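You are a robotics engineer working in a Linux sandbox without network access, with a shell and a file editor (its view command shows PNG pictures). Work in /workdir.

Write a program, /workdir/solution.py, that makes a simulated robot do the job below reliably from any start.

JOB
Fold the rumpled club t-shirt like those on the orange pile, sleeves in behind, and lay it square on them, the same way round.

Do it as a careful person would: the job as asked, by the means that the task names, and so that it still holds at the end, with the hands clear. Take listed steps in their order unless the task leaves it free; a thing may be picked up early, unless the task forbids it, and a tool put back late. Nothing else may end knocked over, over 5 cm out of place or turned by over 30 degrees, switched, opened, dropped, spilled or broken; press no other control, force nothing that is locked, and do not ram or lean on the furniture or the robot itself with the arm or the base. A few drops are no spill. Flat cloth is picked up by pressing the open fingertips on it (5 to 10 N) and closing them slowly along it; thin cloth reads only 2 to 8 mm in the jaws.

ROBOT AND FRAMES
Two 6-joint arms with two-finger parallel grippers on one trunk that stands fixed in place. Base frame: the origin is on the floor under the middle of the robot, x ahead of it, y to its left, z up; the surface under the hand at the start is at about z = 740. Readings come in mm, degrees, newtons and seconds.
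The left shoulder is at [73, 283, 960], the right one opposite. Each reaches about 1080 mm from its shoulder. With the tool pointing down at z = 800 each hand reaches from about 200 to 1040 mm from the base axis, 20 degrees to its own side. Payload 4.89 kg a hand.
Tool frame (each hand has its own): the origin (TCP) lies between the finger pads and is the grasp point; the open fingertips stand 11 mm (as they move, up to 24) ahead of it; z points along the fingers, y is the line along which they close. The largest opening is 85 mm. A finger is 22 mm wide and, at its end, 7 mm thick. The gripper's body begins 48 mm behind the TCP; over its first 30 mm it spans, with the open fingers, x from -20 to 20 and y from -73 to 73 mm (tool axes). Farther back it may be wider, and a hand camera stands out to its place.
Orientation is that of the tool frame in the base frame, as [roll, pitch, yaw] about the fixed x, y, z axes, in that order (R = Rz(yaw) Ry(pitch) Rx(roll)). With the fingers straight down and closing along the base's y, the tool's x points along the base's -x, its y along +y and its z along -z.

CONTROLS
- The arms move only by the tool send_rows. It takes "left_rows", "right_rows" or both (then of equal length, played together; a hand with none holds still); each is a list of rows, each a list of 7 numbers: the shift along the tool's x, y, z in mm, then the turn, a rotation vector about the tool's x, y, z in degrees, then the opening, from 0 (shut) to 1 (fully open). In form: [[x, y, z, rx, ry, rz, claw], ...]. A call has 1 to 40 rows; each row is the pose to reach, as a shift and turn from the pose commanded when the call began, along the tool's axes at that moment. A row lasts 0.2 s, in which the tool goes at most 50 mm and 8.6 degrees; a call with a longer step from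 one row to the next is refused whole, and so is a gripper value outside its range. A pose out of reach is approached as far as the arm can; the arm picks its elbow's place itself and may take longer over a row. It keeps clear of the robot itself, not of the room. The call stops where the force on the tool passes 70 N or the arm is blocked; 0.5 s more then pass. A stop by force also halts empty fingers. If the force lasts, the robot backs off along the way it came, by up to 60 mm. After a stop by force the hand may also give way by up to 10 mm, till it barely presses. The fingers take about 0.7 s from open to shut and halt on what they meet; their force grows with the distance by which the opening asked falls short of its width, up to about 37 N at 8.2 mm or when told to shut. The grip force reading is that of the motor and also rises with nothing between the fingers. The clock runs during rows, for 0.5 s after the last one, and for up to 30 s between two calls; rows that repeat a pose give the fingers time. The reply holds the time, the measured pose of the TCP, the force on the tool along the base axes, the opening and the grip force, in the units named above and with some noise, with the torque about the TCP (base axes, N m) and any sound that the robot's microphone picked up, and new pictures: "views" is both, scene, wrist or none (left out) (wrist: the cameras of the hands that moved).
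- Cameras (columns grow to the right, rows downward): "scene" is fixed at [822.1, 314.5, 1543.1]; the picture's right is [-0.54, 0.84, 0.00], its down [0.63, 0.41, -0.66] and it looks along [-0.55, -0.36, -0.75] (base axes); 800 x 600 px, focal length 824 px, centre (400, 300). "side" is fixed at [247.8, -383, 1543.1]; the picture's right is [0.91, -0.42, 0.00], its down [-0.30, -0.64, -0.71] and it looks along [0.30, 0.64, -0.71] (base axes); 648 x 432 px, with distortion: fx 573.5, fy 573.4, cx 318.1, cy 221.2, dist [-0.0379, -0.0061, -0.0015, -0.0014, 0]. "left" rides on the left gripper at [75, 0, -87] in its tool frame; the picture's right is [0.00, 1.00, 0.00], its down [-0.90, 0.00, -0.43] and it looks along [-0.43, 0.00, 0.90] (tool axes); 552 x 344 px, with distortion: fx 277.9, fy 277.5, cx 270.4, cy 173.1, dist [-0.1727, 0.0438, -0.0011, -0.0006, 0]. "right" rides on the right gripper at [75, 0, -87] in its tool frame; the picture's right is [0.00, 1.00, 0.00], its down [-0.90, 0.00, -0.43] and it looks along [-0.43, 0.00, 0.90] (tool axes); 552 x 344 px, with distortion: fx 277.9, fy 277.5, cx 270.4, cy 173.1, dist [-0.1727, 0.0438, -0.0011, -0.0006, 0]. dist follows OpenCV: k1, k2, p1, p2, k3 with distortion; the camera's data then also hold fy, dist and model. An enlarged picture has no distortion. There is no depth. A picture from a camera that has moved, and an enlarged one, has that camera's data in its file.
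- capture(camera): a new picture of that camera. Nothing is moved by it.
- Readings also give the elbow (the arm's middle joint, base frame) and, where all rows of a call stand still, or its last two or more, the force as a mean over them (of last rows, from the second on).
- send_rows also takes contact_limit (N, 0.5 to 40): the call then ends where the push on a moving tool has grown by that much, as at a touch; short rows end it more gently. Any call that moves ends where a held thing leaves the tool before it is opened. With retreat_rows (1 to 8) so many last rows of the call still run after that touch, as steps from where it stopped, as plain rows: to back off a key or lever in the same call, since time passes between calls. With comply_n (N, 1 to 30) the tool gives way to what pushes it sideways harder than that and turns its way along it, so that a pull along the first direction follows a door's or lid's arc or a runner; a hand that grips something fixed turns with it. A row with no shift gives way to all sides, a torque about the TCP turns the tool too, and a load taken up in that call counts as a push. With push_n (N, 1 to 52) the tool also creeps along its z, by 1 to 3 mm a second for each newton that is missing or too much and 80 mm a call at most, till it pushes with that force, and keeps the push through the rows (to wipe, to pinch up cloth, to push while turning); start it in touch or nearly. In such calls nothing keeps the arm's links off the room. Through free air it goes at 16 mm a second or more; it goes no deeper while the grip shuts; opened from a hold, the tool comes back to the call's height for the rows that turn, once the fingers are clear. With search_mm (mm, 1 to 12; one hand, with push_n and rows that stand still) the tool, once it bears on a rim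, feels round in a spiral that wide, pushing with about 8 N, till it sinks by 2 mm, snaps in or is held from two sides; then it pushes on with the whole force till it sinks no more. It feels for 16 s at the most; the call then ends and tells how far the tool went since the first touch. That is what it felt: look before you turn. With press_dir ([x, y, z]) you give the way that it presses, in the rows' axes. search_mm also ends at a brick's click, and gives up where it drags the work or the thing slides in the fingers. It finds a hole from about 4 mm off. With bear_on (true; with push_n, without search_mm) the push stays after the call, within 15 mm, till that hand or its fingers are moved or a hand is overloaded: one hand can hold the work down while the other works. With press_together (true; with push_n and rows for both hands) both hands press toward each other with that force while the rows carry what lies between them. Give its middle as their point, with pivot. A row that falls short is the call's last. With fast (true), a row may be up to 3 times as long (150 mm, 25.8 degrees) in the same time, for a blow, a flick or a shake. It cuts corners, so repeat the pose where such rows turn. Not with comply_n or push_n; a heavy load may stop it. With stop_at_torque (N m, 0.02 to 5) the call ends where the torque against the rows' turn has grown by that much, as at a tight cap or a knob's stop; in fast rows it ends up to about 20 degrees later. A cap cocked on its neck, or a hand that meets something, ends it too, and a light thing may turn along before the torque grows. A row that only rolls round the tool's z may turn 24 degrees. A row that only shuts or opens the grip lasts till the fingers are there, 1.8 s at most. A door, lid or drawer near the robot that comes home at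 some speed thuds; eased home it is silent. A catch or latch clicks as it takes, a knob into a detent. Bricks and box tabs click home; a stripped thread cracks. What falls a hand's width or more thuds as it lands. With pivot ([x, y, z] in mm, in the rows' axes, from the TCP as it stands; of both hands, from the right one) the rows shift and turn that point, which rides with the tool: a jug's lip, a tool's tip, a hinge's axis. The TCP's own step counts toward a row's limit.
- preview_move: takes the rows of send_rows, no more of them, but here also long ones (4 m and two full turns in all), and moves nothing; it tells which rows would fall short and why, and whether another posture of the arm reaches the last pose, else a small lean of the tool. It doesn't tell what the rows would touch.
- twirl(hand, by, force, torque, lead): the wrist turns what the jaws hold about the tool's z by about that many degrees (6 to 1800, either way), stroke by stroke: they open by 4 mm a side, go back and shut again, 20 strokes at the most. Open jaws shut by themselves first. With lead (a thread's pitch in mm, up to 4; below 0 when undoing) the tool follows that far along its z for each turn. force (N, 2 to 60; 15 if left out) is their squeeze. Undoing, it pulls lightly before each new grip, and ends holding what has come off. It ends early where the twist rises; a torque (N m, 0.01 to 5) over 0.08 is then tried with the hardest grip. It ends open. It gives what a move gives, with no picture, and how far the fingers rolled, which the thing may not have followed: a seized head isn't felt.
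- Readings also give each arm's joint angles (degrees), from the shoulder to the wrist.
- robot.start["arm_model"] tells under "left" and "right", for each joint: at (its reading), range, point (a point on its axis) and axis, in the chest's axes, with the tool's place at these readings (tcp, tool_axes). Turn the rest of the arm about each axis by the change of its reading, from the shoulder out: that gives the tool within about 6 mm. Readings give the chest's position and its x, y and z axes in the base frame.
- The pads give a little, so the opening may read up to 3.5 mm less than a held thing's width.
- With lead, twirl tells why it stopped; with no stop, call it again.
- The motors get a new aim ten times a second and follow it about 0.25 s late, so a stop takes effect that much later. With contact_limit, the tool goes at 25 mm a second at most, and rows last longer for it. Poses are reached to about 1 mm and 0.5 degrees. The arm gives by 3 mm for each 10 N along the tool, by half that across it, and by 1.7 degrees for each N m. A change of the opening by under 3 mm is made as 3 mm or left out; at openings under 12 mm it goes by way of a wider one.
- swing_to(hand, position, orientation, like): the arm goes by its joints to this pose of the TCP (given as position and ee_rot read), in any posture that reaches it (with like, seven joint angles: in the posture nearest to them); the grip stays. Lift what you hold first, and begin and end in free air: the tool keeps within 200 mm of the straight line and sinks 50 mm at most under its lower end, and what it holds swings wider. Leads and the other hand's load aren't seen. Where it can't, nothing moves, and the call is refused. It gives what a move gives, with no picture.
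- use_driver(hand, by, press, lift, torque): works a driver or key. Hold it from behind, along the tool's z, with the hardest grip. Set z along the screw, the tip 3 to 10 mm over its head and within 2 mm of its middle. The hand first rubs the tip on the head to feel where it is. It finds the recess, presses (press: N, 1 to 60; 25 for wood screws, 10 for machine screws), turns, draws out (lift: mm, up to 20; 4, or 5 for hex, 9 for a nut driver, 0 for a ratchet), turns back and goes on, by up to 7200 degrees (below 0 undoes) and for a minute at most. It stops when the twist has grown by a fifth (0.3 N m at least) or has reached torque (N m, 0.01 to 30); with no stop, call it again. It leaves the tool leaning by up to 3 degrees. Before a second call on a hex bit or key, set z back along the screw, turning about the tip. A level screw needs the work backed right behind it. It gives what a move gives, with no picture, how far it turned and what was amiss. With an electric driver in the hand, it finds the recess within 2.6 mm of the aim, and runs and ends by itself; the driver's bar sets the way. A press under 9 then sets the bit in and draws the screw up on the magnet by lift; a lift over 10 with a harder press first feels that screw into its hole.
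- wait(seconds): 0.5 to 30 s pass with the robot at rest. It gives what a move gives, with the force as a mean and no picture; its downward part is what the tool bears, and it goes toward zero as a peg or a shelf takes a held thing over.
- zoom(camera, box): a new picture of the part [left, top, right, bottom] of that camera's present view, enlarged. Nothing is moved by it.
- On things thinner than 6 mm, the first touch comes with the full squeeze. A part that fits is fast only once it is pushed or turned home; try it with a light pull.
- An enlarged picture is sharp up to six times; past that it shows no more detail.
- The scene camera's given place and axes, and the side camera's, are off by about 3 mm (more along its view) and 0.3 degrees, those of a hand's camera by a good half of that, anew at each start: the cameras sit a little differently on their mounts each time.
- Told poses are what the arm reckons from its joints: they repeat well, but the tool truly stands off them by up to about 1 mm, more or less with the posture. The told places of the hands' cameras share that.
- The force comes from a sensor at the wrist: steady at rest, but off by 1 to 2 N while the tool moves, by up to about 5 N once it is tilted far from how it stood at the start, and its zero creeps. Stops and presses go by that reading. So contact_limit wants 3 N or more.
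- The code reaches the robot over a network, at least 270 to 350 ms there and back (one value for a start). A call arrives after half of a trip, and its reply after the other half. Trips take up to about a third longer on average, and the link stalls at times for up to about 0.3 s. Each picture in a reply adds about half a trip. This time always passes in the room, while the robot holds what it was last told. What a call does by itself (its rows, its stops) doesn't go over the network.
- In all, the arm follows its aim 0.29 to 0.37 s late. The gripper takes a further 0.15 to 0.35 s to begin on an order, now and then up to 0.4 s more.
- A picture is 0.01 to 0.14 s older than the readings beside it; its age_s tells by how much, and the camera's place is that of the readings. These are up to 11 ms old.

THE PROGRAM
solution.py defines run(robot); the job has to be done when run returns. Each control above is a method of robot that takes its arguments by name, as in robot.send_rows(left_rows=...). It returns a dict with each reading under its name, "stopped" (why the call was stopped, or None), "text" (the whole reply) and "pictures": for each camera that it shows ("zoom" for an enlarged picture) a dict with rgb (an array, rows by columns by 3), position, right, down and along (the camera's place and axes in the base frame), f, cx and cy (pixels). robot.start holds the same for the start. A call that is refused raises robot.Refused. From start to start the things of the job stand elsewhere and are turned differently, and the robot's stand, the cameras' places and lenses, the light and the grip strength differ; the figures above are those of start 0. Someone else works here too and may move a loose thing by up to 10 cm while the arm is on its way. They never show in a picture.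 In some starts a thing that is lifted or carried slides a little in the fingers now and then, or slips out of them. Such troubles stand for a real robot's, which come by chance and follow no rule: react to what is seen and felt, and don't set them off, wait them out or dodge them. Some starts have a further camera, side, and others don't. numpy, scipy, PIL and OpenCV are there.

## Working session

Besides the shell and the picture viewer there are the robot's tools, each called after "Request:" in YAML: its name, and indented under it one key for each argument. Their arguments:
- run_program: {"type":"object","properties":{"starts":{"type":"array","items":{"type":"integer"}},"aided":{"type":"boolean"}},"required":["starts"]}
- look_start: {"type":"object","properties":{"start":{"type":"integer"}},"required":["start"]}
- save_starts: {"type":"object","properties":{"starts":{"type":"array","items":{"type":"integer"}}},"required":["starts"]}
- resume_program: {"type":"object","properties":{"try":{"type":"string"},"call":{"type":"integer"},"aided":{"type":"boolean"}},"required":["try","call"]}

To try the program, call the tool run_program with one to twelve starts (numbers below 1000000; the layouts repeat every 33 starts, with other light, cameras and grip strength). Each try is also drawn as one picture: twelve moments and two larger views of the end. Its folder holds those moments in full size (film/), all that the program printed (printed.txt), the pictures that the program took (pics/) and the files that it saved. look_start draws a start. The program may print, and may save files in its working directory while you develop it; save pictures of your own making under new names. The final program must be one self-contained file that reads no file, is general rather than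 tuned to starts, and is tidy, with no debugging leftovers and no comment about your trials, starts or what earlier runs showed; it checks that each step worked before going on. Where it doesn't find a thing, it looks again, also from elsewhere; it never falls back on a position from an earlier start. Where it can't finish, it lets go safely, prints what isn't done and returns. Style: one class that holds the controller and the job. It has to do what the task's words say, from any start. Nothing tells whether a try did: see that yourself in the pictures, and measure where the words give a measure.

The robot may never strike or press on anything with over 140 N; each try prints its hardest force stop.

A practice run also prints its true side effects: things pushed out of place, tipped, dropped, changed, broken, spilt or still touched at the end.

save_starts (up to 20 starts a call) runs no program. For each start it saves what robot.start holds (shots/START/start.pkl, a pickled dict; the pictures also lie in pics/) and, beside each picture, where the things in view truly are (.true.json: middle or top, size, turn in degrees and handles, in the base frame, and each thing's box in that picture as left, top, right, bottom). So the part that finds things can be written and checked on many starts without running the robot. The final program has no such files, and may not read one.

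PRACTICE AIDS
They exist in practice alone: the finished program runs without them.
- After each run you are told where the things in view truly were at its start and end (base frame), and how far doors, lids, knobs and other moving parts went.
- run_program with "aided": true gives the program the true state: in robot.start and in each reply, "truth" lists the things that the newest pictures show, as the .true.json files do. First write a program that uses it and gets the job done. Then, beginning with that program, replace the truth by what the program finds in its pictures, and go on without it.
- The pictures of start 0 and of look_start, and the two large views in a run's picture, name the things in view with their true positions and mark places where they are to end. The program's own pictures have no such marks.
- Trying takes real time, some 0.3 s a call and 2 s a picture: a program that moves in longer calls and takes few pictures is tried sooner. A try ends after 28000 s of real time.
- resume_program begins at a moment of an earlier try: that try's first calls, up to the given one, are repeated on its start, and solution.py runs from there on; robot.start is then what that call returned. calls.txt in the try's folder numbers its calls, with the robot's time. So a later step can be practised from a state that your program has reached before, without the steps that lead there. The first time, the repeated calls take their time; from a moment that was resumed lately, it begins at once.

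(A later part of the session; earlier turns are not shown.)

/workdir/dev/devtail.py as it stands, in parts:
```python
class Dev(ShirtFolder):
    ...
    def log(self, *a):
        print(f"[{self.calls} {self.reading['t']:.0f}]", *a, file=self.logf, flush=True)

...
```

Request:
run_program:
  starts: [48,51,43,35,37,50,47,45,52,49,40,46]
  aided: true

```text
start 48: the program ran to its end; ended at 245 s after 250 calls; force stops 0; side effects: none; picture: runs/015_start48/film.png
truly, at the start (base frame, mm): orange t-shirt middle [771.0, 313.0, 770.0], its own corners (two of the hem, then the upper outer ends) [[691.0, 304.0, 742.0], [771.0, 282.0, 745.0], [791.0, 229.0, 741.0], [687.0, 376.0, 741.0]], the middle of its top edge [872.0, 327.0, 749.0], 18% lying open; folded orange t-shirt middle [696.0, -17.0, 771.0], turned -66.0 degrees; folded orange t-shirt middle [704.0, -8.0, 750.0], turned -68.0 degrees
truly, at the end (base frame, mm): orange t-shirt middle [841.0, 309.0, 760.0], its own corners (two of the hem, then the upper outer ends) [[762.0, 232.0, 756.0], [838.0, 255.0, 741.0], [887.0, 257.0, 741.0], [688.0, 330.0, 748.0]], the middle of its top edge [926.0, 436.0, 750.0], 27% lying open; folded orange t-shirt middle [696.0, -17.0, 771.0], turned -66.0 degrees; folded orange t-shirt middle [704.0, -8.0, 750.0], turned -68.0 degrees
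Trying again: there is no place in reach to lay the shirt out.
Trying again: there is no place in reach to lay the shirt out.
Trying again: there is no place in reach to lay the shirt out.
Trying again: there is no place in reach to lay the shirt out.
Trying again: there is no place in reach to lay the shirt out.
18 toss TROUBLE there is no place in reach to lay the shirt out toss TROUBLE there is no place in reach to lay the shirt out toss TROUBLE there is no place in reach to lay the shirt out toss TROUBLE there is no place in reach to lay the shirt out toss TROUBLE there is no place in reach to lay the shirt out

start 51: the program ran to its end; ended at 760 s after 541 calls; force stops 0; side effects: none; picture: runs/015_start51/film.png
truly, at the start (base frame, mm): orange t-shirt middle [640.0, 340.0, 770.0], its own corners (two of the hem, then the upper outer ends) [[566.0, 371.0, 742.0], [625.0, 312.0, 745.0], [616.0, 257.0, 741.0], [598.0, 436.0, 741.0]], the middle of its top edge [735.0, 301.0, 749.0], 18% lying open; folded orange t-shirt middle [704.0, 29.0, 771.0], turned -66.0 degrees; folded orange t-shirt middle [711.0, 37.0, 750.0], turned -68.0 degrees
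truly, at the end (base frame, mm): orange t-shirt middle [556.0, 415.0, 754.0], its own corners (two of the hem, then the upper outer ends) [[564.0, 709.0, 742.0], [570.0, 469.0, 741.0], [525.0, 452.0, 741.0], [591.0, 416.0, 743.0]], the middle of its top edge [607.0, 220.0, 742.0], 33% lying open; folded orange t-shirt middle [704.0, 29.0, 771.0], turned -66.0 degrees; folded orange t-shirt middle [711.0, 37.0, 750.0], turned -68.0 degrees
15 toss hem flap flap flap flap in_half toss toss hem toss drag turn_sideways toss drag turn_sideways toss drag turn_sideways toss draw_out

start 43: the program ran to its end; ended at 720 s after 554 calls; force stops 0; side effects: none; picture: runs/015_start43/film.png
truly, at the start (base frame, mm): orange t-shirt middle [630.0, 278.0, 770.0], its own corners (two of the hem, then the upper outer ends) [[551.0, 289.0, 742.0], [623.0, 248.0, 745.0], [629.0, 191.0, 741.0], [565.0, 360.0, 741.0]], the middle of its top edge [731.0, 265.0, 749.0], 17% lying open; folded orange t-shirt middle [566.0, -214.0, 771.0], turned -93.0 degrees; folded orange t-shirt middle [575.0, -214.0, 750.0], turned -96.0 degrees
truly, at the end (base frame, mm): orange t-shirt middle [502.0, 203.0, 754.0], its own corners (two of the hem, then the upper outer ends) [[509.0, 105.0, 764.0], [641.0, 72.0, 742.0], [465.0, 2.0, 748.0], [531.0, 473.0, 765.0]], the middle of its top edge [533.0, 222.0, 754.0], 36% lying open; folded orange t-shirt middle [566.0, -214.0, 771.0], turned -93.0 degrees; folded orange t-shirt middle [575.0, -214.0, 750.0], turned -96.0 degrees
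2 toss hem flap flap flap flap in_half toss toss toss hem hem turn_sideways toss draw_out toss toss drag turn_sideways toss draw_out

start 35: the program ran to its end; ended at 746 s after 570 calls; force stops 0; side effects: none; picture: runs/015_start35/film.png
truly, at the start (base frame, mm): orange t-shirt middle [665.0, 166.0, 770.0], its own corners (two of the hem, then the upper outer ends) [[584.0, 167.0, 742.0], [661.0, 136.0, 745.0], [674.0, 80.0, 741.0], [589.0, 239.0, 741.0]], the middle of its top edge [766.0, 167.0, 749.0], 18% lying open; folded orange t-shirt middle [682.0, -155.0, 771.0], turned -85.0 degrees; folded orange t-shirt middle [694.0, -146.0, 750.0], turned -87.0 degrees
truly, at the end (base frame, mm): orange t-shirt middle [771.0, 160.0, 765.0], its own corners (two of the hem, then the upper outer ends) [[815.0, 289.0, 761.0], [722.0, 252.0, 749.0], [817.0, 80.0, 749.0], [768.0, 106.0, 773.0]], the middle of its top edge [810.0, 206.0, 777.0], 18% lying open; folded orange t-shirt middle [682.0, -155.0, 771.0], turned -85.0 degrees; folded orange t-shirt middle [694.0, -146.0, 750.0], turned -87.0 degrees
Trying again: the left hand holds no cloth.
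14 toss toss hem TROUBLE the left hand holds no cloth draw_out toss drag hem turn_sideways toss drag toss hem hem hem flap flap flap in_half toss

start 37: the program ran to its end; ended at 314 s after 246 calls; force stops 0; side effects: none; picture: runs/015_start37/film.png
truly, at the start (base frame, mm): orange t-shirt middle [645.0, 58.0, 770.0], its own corners (two of the hem, then the upper outer ends) [[579.0, 104.0, 742.0], [624.0, 35.0, 745.0], [604.0, -18.0, 741.0], [623.0, 161.0, 741.0]], the middle of its top edge [729.0, 1.0, 749.0], 18% lying open; folded orange t-shirt middle [527.0, -395.0, 771.0], turned -82.0 degrees; folded orange t-shirt middle [539.0, -384.0, 750.0], turned -85.0 degrees
truly, at the end (base frame, mm): orange t-shirt middle [522.0, -388.0, 793.0], its own corners (two of the hem, then the upper outer ends) [[643.0, -340.0, 792.0], [619.0, -422.0, 803.0], [548.0, -362.0, 805.0], [527.0, -407.0, 786.0]], the middle of its top edge [634.0, -360.0, 790.0], 27% lying open; folded orange t-shirt middle [527.0, -395.0, 771.0], turned -82.0 degrees; folded orange t-shirt middle [539.0, -384.0, 750.0], turned -85.0 degrees
The shirt lies folded on the pile.
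6 toss hem hem flap flap in_half stack square True

start 50: the program ran to its end; ended at 268 s after 206 calls; force stops 0; side effects: none; picture: runs/015_start50/film.png
truly, at the start (base frame, mm): orange t-shirt middle [620.0, 114.0, 770.0], its own corners (two of the hem, then the upper outer ends) [[541.0, 127.0, 742.0], [612.0, 84.0, 745.0], [616.0, 28.0, 741.0], [557.0, 197.0, 741.0]], the middle of its top edge [721.0, 99.0, 749.0], 17% lying open; folded orange t-shirt middle [504.0, -303.0, 771.0], turned -103.0 degrees; folded orange t-shirt middle [514.0, -305.0, 750.0], turned -106.0 degrees
truly, at the end (base frame, mm): orange t-shirt middle [504.0, -301.0, 794.0], its own corners (two of the hem, then the upper outer ends) [[634.0, -288.0, 788.0], [614.0, -376.0, 783.0], [553.0, -275.0, 811.0], [513.0, -329.0, 794.0]], the middle of its top edge [613.0, -322.0, 789.0], 26% lying open; folded orange t-shirt middle [504.0, -303.0, 771.0], turned -103.0 degrees; folded orange t-shirt middle [514.0, -305.0, 750.0], turned -106.0 degrees
The shirt lies folded on the pile.
2 toss hem flap flap in_half stack square True

start 47: the program ran to its end; ended at 268 s after 209 calls; force stops 0; side effects: none; picture: runs/015_start47/film.png
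truly, at the start (base frame, mm): orange t-shirt middle [614.0, 192.0, 770.0], its own corners (two of the hem, then the upper outer ends) [[542.0, 227.0, 742.0], [598.0, 166.0, 745.0], [586.0, 110.0, 741.0], [577.0, 290.0, 741.0]], the middle of its top edge [707.0, 149.0, 749.0], 18% lying open; folded orange t-shirt middle [671.0, -288.0, 771.0], turned -95.0 degrees; folded orange t-shirt middle [680.0, -290.0, 750.0], turned -97.0 degrees
truly, at the end (base frame, mm): orange t-shirt middle [669.0, -283.0, 795.0], its own corners (two of the hem, then the upper outer ends) [[774.0, -274.0, 789.0], [784.0, -335.0, 786.0], [718.0, -226.0, 804.0], [674.0, -281.0, 786.0]], the middle of its top edge [786.0, -298.0, 788.0], 25% lying open; folded orange t-shirt middle [671.0, -288.0, 771.0], turned -95.0 degrees; folded orange t-shirt middle [680.0, -290.0, 750.0], turned -97.0 degrees
The shirt lies folded on the pile.
6 toss hem flap flap in_half stack square True

start 45: the program ran to its end; ended at 708 s after 546 calls; force stops 0; side effects: none; picture: runs/015_start45/film.png
truly, at the start (base frame, mm): orange t-shirt middle [429.0, 67.0, 770.0], its own corners (two of the hem, then the upper outer ends) [[366.0, 118.0, 742.0], [407.0, 45.0, 745.0], [383.0, -6.0, 741.0], [414.0, 171.0, 741.0]], the middle of its top edge [509.0, 5.0, 749.0], 18% lying open; folded orange t-shirt middle [541.0, -295.0, 771.0], turned -88.0 degrees; folded orange t-shirt middle [550.0, -289.0, 750.0], turned -91.0 degrees
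truly, at the end (base frame, mm): orange t-shirt middle [528.0, 120.0, 748.0], its own corners (two of the hem, then the upper outer ends) [[782.0, 138.0, 757.0], [778.0, 72.0, 764.0], [431.0, 72.0, 760.0], [377.0, 137.0, 758.0]], the middle of its top edge [308.0, 119.0, 742.0], 47% lying open; folded orange t-shirt middle [541.0, -294.0, 771.0], turned -88.0 degrees; folded orange t-shirt middle [550.0, -289.0, 750.0], turned -91.0 degrees
16 toss hem turn_sideways toss hem flap flap flap in_half stack square False lift_off draw_out toss toss hem hem hem flap flap

start 52: the program ran to its end; ended at 258 s after 207 calls; force stops 0; side effects: none; picture: runs/015_start52/film.png
truly, at the start (base frame, mm): orange t-shirt middle [608.0, 35.0, 770.0], its own corners (two of the hem, then the upper outer ends) [[529.0, 45.0, 742.0], [601.0, 5.0, 745.0], [607.0, -52.0, 741.0], [542.0, 116.0, 741.0]], the middle of its top edge [709.0, 23.0, 749.0], 18% lying open; folded orange t-shirt middle [445.0, -349.0, 771.0], turned -107.0 degrees; folded orange t-shirt middle [455.0, -349.0, 750.0], turned -110.0 degrees
truly, at the end (base frame, mm): orange t-shirt middle [443.0, -345.0, 795.0], its own corners (two of the hem, then the upper outer ends) [[540.0, -346.0, 798.0], [530.0, -457.0, 786.0], [505.0, -303.0, 800.0], [464.0, -317.0, 795.0]], the middle of its top edge [552.0, -381.0, 783.0], 26% lying open; folded orange t-shirt middle [445.0, -349.0, 771.0], turned -107.0 degrees; folded orange t-shirt middle [455.0, -349.0, 750.0], turned -110.0 degrees
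The shirt lies folded on the pile.
5 toss hem flap flap in_half stack square True

start 49: the program ran to its end; ended at 356 s after 280 calls; force stops 0; side effects: none; picture: runs/015_start49/film.png
truly, at the start (base frame, mm): orange t-shirt middle [542.0, -8.0, 770.0], its own corners (two of the hem, then the upper outer ends) [[471.0, 32.0, 742.0], [523.0, -33.0, 745.0], [508.0, -87.0, 741.0], [510.0, 93.0, 741.0]], the middle of its top edge [631.0, -56.0, 749.0], 17% lying open; folded orange t-shirt middle [361.0, -287.0, 771.0], turned -90.0 degrees; folded orange t-shirt middle [370.0, -284.0, 750.0], turned -93.0 degrees
truly, at the end (base frame, mm): orange t-shirt middle [359.0, -284.0, 795.0], its own corners (two of the hem, then the upper outer ends) [[489.0, -247.0, 781.0], [443.0, -330.0, 802.0], [347.0, -273.0, 797.0], [358.0, -293.0, 786.0]], the middle of its top edge [473.0, -279.0, 789.0], 25% lying open; folded orange t-shirt middle [361.0, -287.0, 771.0], turned -90.0 degrees; folded orange t-shirt middle [370.0, -284.0, 750.0], turned -93.0 degrees
The shirt lies folded on the pile.
16 toss hem turn_sideways toss hem flap flap in_half stack square True

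start 40: the program ran to its end; ended at 760 s after 564 calls; force stops 0; side effects: none; picture: runs/015_start40/film.png
truly, at the start (base frame, mm): orange t-shirt middle [518.0, -10.0, 770.0], its own corners (two of the hem, then the upper outer ends) [[446.0, 25.0, 742.0], [502.0, -36.0, 745.0], [490.0, -91.0, 741.0], [482.0, 88.0, 741.0]], the middle of its top edge [610.0, -54.0, 749.0], 18% lying open; folded orange t-shirt middle [457.0, -344.0, 771.0], turned -68.0 degrees; folded orange t-shirt middle [465.0, -334.0, 750.0], turned -70.0 degrees
truly, at the end (base frame, mm): orange t-shirt middle [528.0, 86.0, 748.0], its own corners (two of the hem, then the upper outer ends) [[777.0, 211.0, 748.0], [771.0, 25.0, 751.0], [444.0, 26.0, 750.0], [373.0, 217.0, 756.0]], the middle of its top edge [304.0, 45.0, 742.0], 65% lying open; folded orange t-shirt middle [457.0, -344.0, 771.0], turned -68.0 degrees; folded orange t-shirt middle [465.0, -334.0, 750.0], turned -70.0 degrees
12 toss hem flap flap in_half stack square True lift_off draw_out toss hem toss hem hem turn_sideways toss hem hem hem flap

start 46: the program ran to its end; ended at 780 s after 586 calls; force stops 0; side effects: none; picture: runs/015_start46/film.png
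truly, at the start (base frame, mm): orange t-shirt middle [495.0, 17.0, 770.0], its own corners (two of the hem, then the upper outer ends) [[415.0, 26.0, 742.0], [488.0, -14.0, 745.0], [495.0, -70.0, 741.0], [427.0, 97.0, 741.0]], the middle of its top edge [596.0, 6.0, 749.0], 18% lying open; folded orange t-shirt middle [437.0, -286.0, 771.0], turned -100.0 degrees; folded orange t-shirt middle [447.0, -290.0, 750.0], turned -102.0 degrees
truly, at the end (base frame, mm): orange t-shirt middle [428.0, 205.0, 762.0], its own corners (two of the hem, then the upper outer ends) [[389.0, 82.0, 743.0], [456.0, 56.0, 746.0], [469.0, 259.0, 753.0], [483.0, 139.0, 747.0]], the middle of its top edge [534.0, 238.0, 753.0], 26% lying open; folded orange t-shirt middle [437.0, -286.0, 771.0], turned -100.0 degrees; folded orange t-shirt middle [447.0, -290.0, 750.0], turned -102.0 degrees
12 toss hem flap flap in_half stack square True lift_off draw_out toss hem toss hem turn_sideways toss hem flap flap in_half stack square False lift_off draw_out
```

```bash
cd /workdir/dev; cat > ev.sh <<'E'
#!/bin/bash
r=$1; shift
for k in "$@"; do echo == $k; grep -E "EVENT|LOOK|  body" ../runs/${r}_start$k/log.txt | sed -E 's/\[\{.*//; s/np.complex128\([^)]*\)/L/; s/, \([^)]*\)\)/, L)/' | cut -c1-110 | awk '{printf "%s ", $0; if ($0 ~ /EVENT/) print ""}' | sed -E 's/\[[0-9]+ [0-9]+\]//g; s/ +/ /g; s/EVENT/>/' | awk '/^ LOOK/{printf "\n"} {printf "%s",$0}'| cut -c1-200; echo; done
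E
chmod +x ev.sh; ./ev.sh 015 51 43 35 45 46 40; python3 vs.py 015 51,43,35 shirt 9 220 380
```

```text
== 51

 LOOK 4 (30804, True, None) body None packet None edge 186 > toss 
 LOOK 5 (110952, True, None) body None packet None edge 157 > hem 
 LOOK 6 (169707, True, None) body (0.36, 490, -177, True) packet None edge 45 > fold_flap 
 LOOK 7 (151977, True, None) body None packet None edge 46 > fold_flap 
 LOOK 8 (129875, True, None) body None packet None edge 46 > fold_flap 
 LOOK 9 (115955, True, None) body None packet None edge 52 > fold_flap 
 LOOK 10 (91279, True, None) body None packet None edge 50 > fold_in_half 
 LOOK 11 (49238, True, L) body None packet (238, 214, 2) edge 102 > toss 
 LOOK 12 (25639, True, None) body None packet None edge 306 > toss 
 LOOK 13 (53503, True, None) body None packet None edge 205 > hem 
 LOOK 14 (148347, True, None) body (2.34, 482, -174, True) packet None edge 58 > toss 
 LOOK 15 (131793, True, L) body None packet None edge 4 > drag 
 LOOK 16 (139290, True, L) body (7.42, 485, -173, True) packet None edge 70 > turn_sideways  > toss 
 LOOK 17 (162216, False, None) body (1.73, 465, -109, True) packet None edge -10 > drag 
 LOOK 18 (168074, False, None) body (1.83, 474, -108, True) packet None edge 25 > turn_sideways  > toss 
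 LOOK 19 (164688, True, L) body (1.75, 458, -99, True) packet None edge -12 > drag 
 LOOK 20 (161819, True, L) body (2.85, 447, -91, True) packet None edge 49 > turn_sideways  > toss  > draw_out 
 LOOK 21 (57332, True, L) body None packet None edge 88 

== 43

 LOOK 4 (31129, True, None) body None packet None edge 220 > toss 
 LOOK 5 (108139, True, L) body None packet None edge 81 > hem 
 LOOK 6 (166488, True, None) body (0.5, 488, -180, True) packet None edge 34 > fold_flap 
 LOOK 7 (151403, True, None) body None packet None edge 35 > fold_flap 
 LOOK 8 (129918, True, None) body None packet None edge 38 > fold_flap 
 LOOK 9 (115110, True, None) body None packet None edge 37 > fold_flap 
 LOOK 10 (94592, True, None) body None packet None edge 39 > fold_in_half 
 LOOK 11 (49210, True, L) body None packet (235, 215, 8) edge 295 > toss 
 LOOK 12 (27995, True, None) body None packet None edge 304 > toss 
 LOOK 13 (58486, True, None) body None packet None edge 230 > toss 
 LOOK 14 (75405, True, L) body None packet None edge 161 > hem 
 LOOK 15 (123234, False, None) body None packet None edge 124 > hem 
 LOOK 16 (165134, True, L) body (0.85, 486, 178, True) packet None edge 35 > turn_sideways  > toss  > draw_out 
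 LOOK 17 (60302, True, None) body None packet None edge 87 > toss 
 LOOK 18 (96006, True, None) body None packet None edge 134 > toss 
 LOOK 19 (148059, False, L) body (4.6, 414, -108, True) packet None edge -19 > drag 
 LOOK 20 (146378, False, L) body (4.35, 416, -109, True) packet None edge 97 > turn_sideways  > toss  > draw_out 
 LOOK 21 (64277, True, None) body None packet None edge 74 

== 35

 LOOK 4 (30098, True, None) body None packet None edge 194 > toss 
 LOOK 5 (111983, True, L) body None packet None edge 80 > toss 
 LOOK 6 (96085, True, None) body None packet None edge 173 > hem  > TROUBLE the left hand holds no cloth  > draw_out 
 LOOK 7 (62187, True, None) body None packet None edge 70 > toss 
 LOOK 8 (166538, True, None) body (1.52, 464, -104, True) packet None edge -19 > drag 
 LOOK 9 (154010, False, None) body None packet None edge 47 > hem 
 LOOK 10 (161804, True, L) body (0.77, 476, -172, True) packet None edge 57 > turn_sideways  > toss 
 LOOK 11 (147878, True, L) body None packet None edge -1 > drag 
 LOOK 12 (140880, True, L) body None packet None edge 81 > toss 
 LOOK 13 (103954, True, None) body None packet None edge 151 > hem 
 LOOK 14 (154475, False, L) body (2.37, 471, -19, True) packet None edge 44 > hem 
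 LOOK 15 (145977, True, None) body (1.71, 464, -178, True) packet None edge 46 > hem 
 LOOK 16 (141094, True, None) body (1.95, 459, -176, True) packet None edge 49 > fold_flap 
 LOOK 17 (117974, True, None) body None packet None edge 49 > fold_flap 
 LOOK 18 (106482, True, None) body None packet None edge 50 > fold_flap 
 LOOK 19 (88309, True, None) body None packet None edge 51 > fold_in_half 
 LOOK 20 (44642, True, None) body None packet None edge 254 > toss 
 LOOK 21 (30769, True, None) body None packet None edge 323 

== 45

 LOOK 4 (30740, True, None) body None packet None edge 130 > toss 
 LOOK 5 (123803, True, L) body None packet None edge 103 > hem 
 LOOK 6 (164491, True, None) body (0.94, 491, -178, True) packet None edge 99 > turn_sideways  > toss 
 LOOK 7 (149076, False, L) body (2.08, 461, 95, True) packet None edge 85 > hem 
 LOOK 8 (166803, True, None) body (0.8, 490, -177, True) packet None edge 87 > fold_flap 
 LOOK 9 (137523, True, None) body None packet None edge 87 > fold_flap 
 LOOK 10 (91910, True, None) body None packet None edge 91 > fold_flap 
 LOOK 11 (89676, True, None) body None packet None edge 90 > fold_in_half 
 LOOK 12 (47587, True, L) body None packet (245, 201, 10) edge 341 > stack  > square False  > lift_off  > draw_out 
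 LOOK 16 (41535, True, None) body None packet None edge 133 > toss 
 LOOK 17 (86343, True, L) body None packet None edge 277 > toss 
 LOOK 18 (143002, True, None) body (6.29, 385, 104, False) packet None edge 51 > hem 
 LOOK 19 (166318, True, None) body (1.09, 491, 179, True) packet None edge 75 > hem 
 LOOK 20 (166280, True, None) body (1.06, 488, 179, True) packet None edge 88 > hem 
 LOOK 21 (166528, True, None) body (1.07, 487, 179, True) packet None edge 87 > fold_flap 
 LOOK 22 (123931, True, None) body None packet None edge 87 > fold_flap 
 LOOK 23 (85844, True, None) body None packet None edge 89 

== 46

 LOOK 4 (30160, True, None) body None packet None edge 180 > toss 
 LOOK 5 (112367, True, L) body (7.13, 388, -15, True) packet None edge 135 > hem 
 LOOK 6 (166085, True, None) body (0.68, 480, 178, True) packet None edge 100 > fold_flap 
 LOOK 7 (121657, True, None) body None packet None edge 102 > fold_flap 
 LOOK 8 (83600, True, None) body None packet None edge 103 > fold_in_half 
 LOOK 9 (43713, True, L) body None packet (229, 193, 3) edge 357 > stack  > square True  > lift_off  > draw_out 
 LOOK 13 (41440, True, None) body None packet None edge 105 > toss 
 LOOK 14 (70911, True, None) body None packet None edge 263 > hem 
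 LOOK 15 (133468, True, L) body None packet None edge 116 > toss 
 LOOK 16 (135490, True, None) body (3.46, 437, 179, True) packet None edge 68 > hem 
 LOOK 17 (144653, True, None) body (2.75, 446, 9, False) packet None edge 123 > turn_sideways  > toss 
 LOOK 18 (146464, True, L) body (4.98, 417, -98, True) packet None edge 45 > hem 
 LOOK 19 (163942, True, None) body (0.97, 472, 176, True) packet None edge 105 > fold_flap 
 LOOK 20 (116002, True, None) body None packet None edge 107 > fold_flap 
 LOOK 21 (83903, True, None) body None packet None edge 108 > fold_in_half 
 LOOK 22 (44034, True, L) body None packet (231, 194, 8) edge 360 > stack  > square False  > lift_off  > draw_out 
 LOOK 26 (39618, True, None) body None packet None edge 105 

== 40

 LOOK 4 (30977, True, None) body None packet None edge 212 > toss 
 LOOK 5 (113478, True, L) body None packet None edge 123 > hem 
 LOOK 6 (162925, True, None) body (0.82, 486, 177, True) packet None edge 91 > fold_flap 
 LOOK 7 (124107, True, None) body None packet None edge 93 > fold_flap 
 LOOK 8 (89766, True, None) body None packet None edge 94 > fold_in_half 
 LOOK 9 (46860, True, L) body None packet (232, 204, 4) edge 354 > stack  > square True  > lift_off  > draw_out 
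 LOOK 13 (38431, True, None) body None packet None edge 109 > toss 
 LOOK 14 (98424, True, None) body None packet None edge 281 > hem 
 LOOK 15 (157491, False, None) body None packet None edge 66 > toss 
 LOOK 16 (138083, True, L) body None packet None edge 40 > hem 
 LOOK 17 (154494, True, None) body None packet None edge 71 > hem 
 LOOK 18 (162936, True, L) body (0.76, 484, -178, True) packet None edge 88 > turn_sideways  > toss 
 LOOK 19 (151863, False, None) body (2.91, 444, 105, True) packet None edge 73 > hem 
 LOOK 20 (159356, True, None) body (2.05, 478, 177, True) packet None edge 103 > hem 
 LOOK 21 (162960, True, None) body (1.34, 486, 177, True) packet None edge 93 > hem 
 LOOK 22 (158325, True, None) body (1.68, 486, -175, True) packet None edge 86 > fold_flap 
 LOOK 23 (120156, True, None) body None packet None edge 86 
```

View /workdir/pics/a.png

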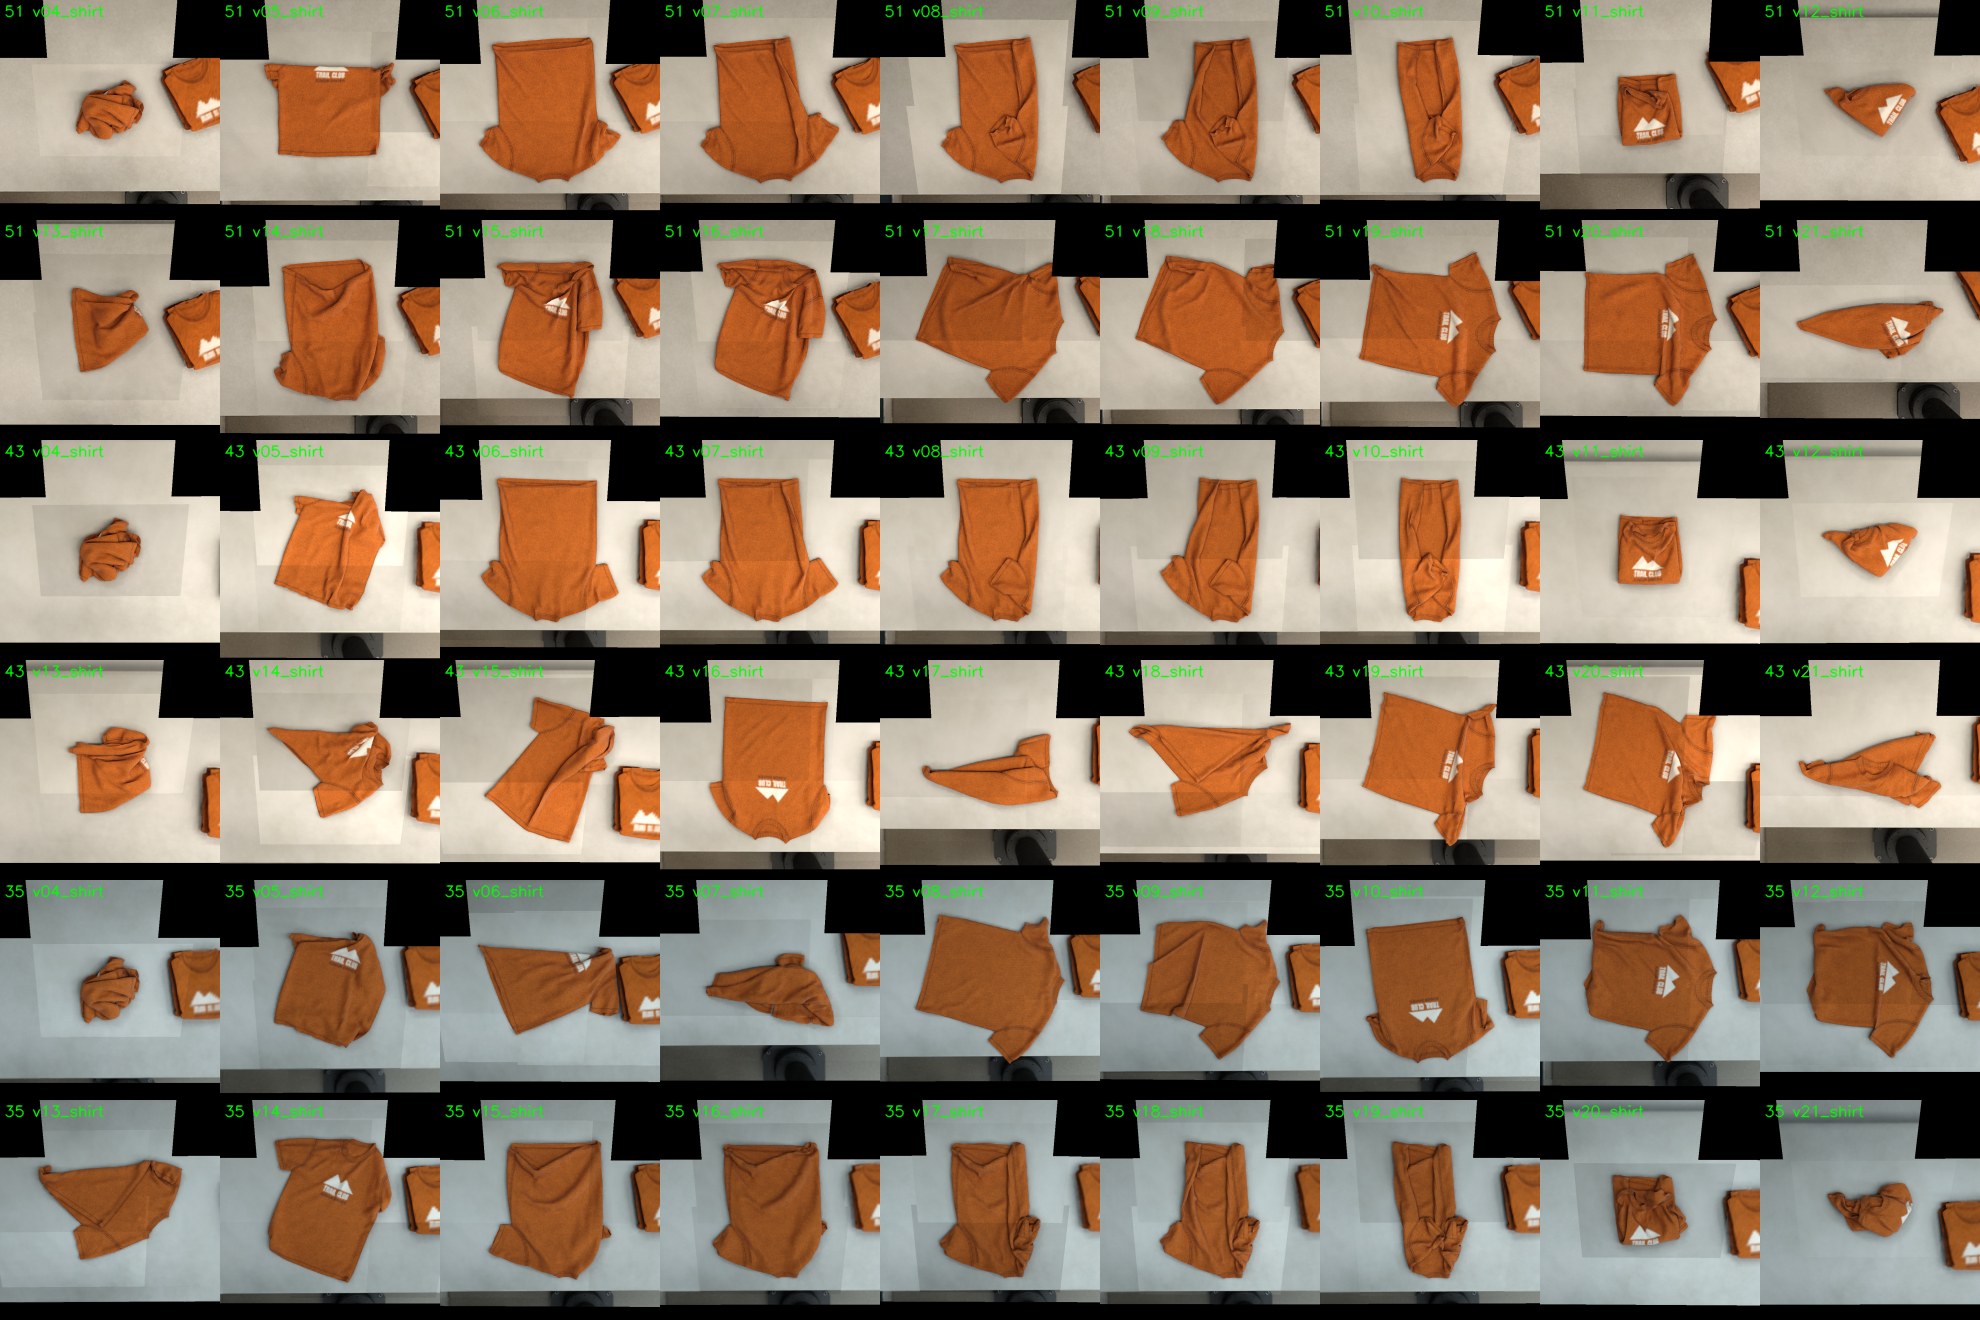

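```bash
cd /workdir/dev; ls; wc -l main.py; cat build.sh; cat ev.sh; cat vs.py
```

```text
arms.py
base0.py
build.sh
devtail.py
e1.py
e2.py
e3.py
e4.py
e5.py
e6.py
e7.py
ev.sh
fit.py
fit2.py
fit3.py
fit4.py
fr.py
layouts.json
m0.txt
m1.py
m1.txt
m2.txt
m_0.txt
m_10.txt
m_15.txt
m_5.txt
main.py
main_v1.py
main_v2.py
main_v3.py
meas.py
mock.py
probe.pkl
probe.py
probe2.py
probe3.py
show.py
stereo.py
t1.py
t2.py
t3.py
t4.py
t5.py
t6.py
t_hem.py
tab.py
util.py
var.py
vs.py
1068 main.py
#!/bin/bash
cat main.py devtail.py $1 > ../solution.py
#!/bin/bash
r=$1; shift
for k in "$@"; do echo == $k; grep -E "EVENT|LOOK|  body" ../runs/${r}_start$k/log.txt | sed -E 's/\[\{.*//; s/np.complex128\([^)]*\)/L/; s/, \([^)]*\)\)/, L)/' | cut -c1-110 | awk '{printf "%s ", $0; if ($0 ~ /EVENT/) print ""}' | sed -E 's/\[[0-9]+ [0-9]+\]//g; s/ +/ /g; s/EVENT/>/' | awk '/^ LOOK/{printf "\n"} {printf "%s",$0}'| cut -c1-200; echo; done
import sys
from util import *
import __main__
from types import SimpleNamespace
# vs.py run starts tagfilter cols size crop [idx...]
def load(f):
    d=pickle.load(open(f.replace('.png','.pkl'),'rb')); d['image']=cv2.imread(f)[:,:,::-1]; return d
def crop(d,c,half):
    im=d['image']; o=c-d['corner']; M=np.float32([[0,-1,0],[-1,0,0]])
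    # output pixel (u,v): x=c.x+half-v ; y=c.y+half-u ; source (col=y-corner.y,row=x-corner.x)
    M=np.float32([[-1,0,o.imag+half],[0,-1,o.real+half]])
    return cv2.warpAffine(np.ascontiguousarray(im),M,(2*half,2*half),flags=cv2.WARP_INVERSE_MAP|cv2.INTER_LINEAR)
if __name__=='__main__':
    a=sys.argv; ims=[];lab=[]
    for k in a[2].split(','):
        fs=sorted(f for f in glob.glob(f'../runs/{a[1]}_start{k}/v*.png') if any(t in f[-12:] for t in a[3].split(',')))
        if len(a)>7: fs=[fs[int(i)] for i in a[7].split(',') if -len(fs)<=int(i)<len(fs)]
        for f in fs:
            d=load(f); c=d['corner']+d['shape'][0]/2*(1+1j)
            im=crop(d,c,int(a[6])); S=int(a[5])
            ims.append(cv2.resize(im,(S,S),interpolation=cv2.INTER_AREA if S<im.shape[0] else cv2.INTER_CUBIC)); lab.append(k+' '+os.path.basename(f)[:-4])
    save('../pics/a.png',montage(ims,int(a[4]),lab))
```

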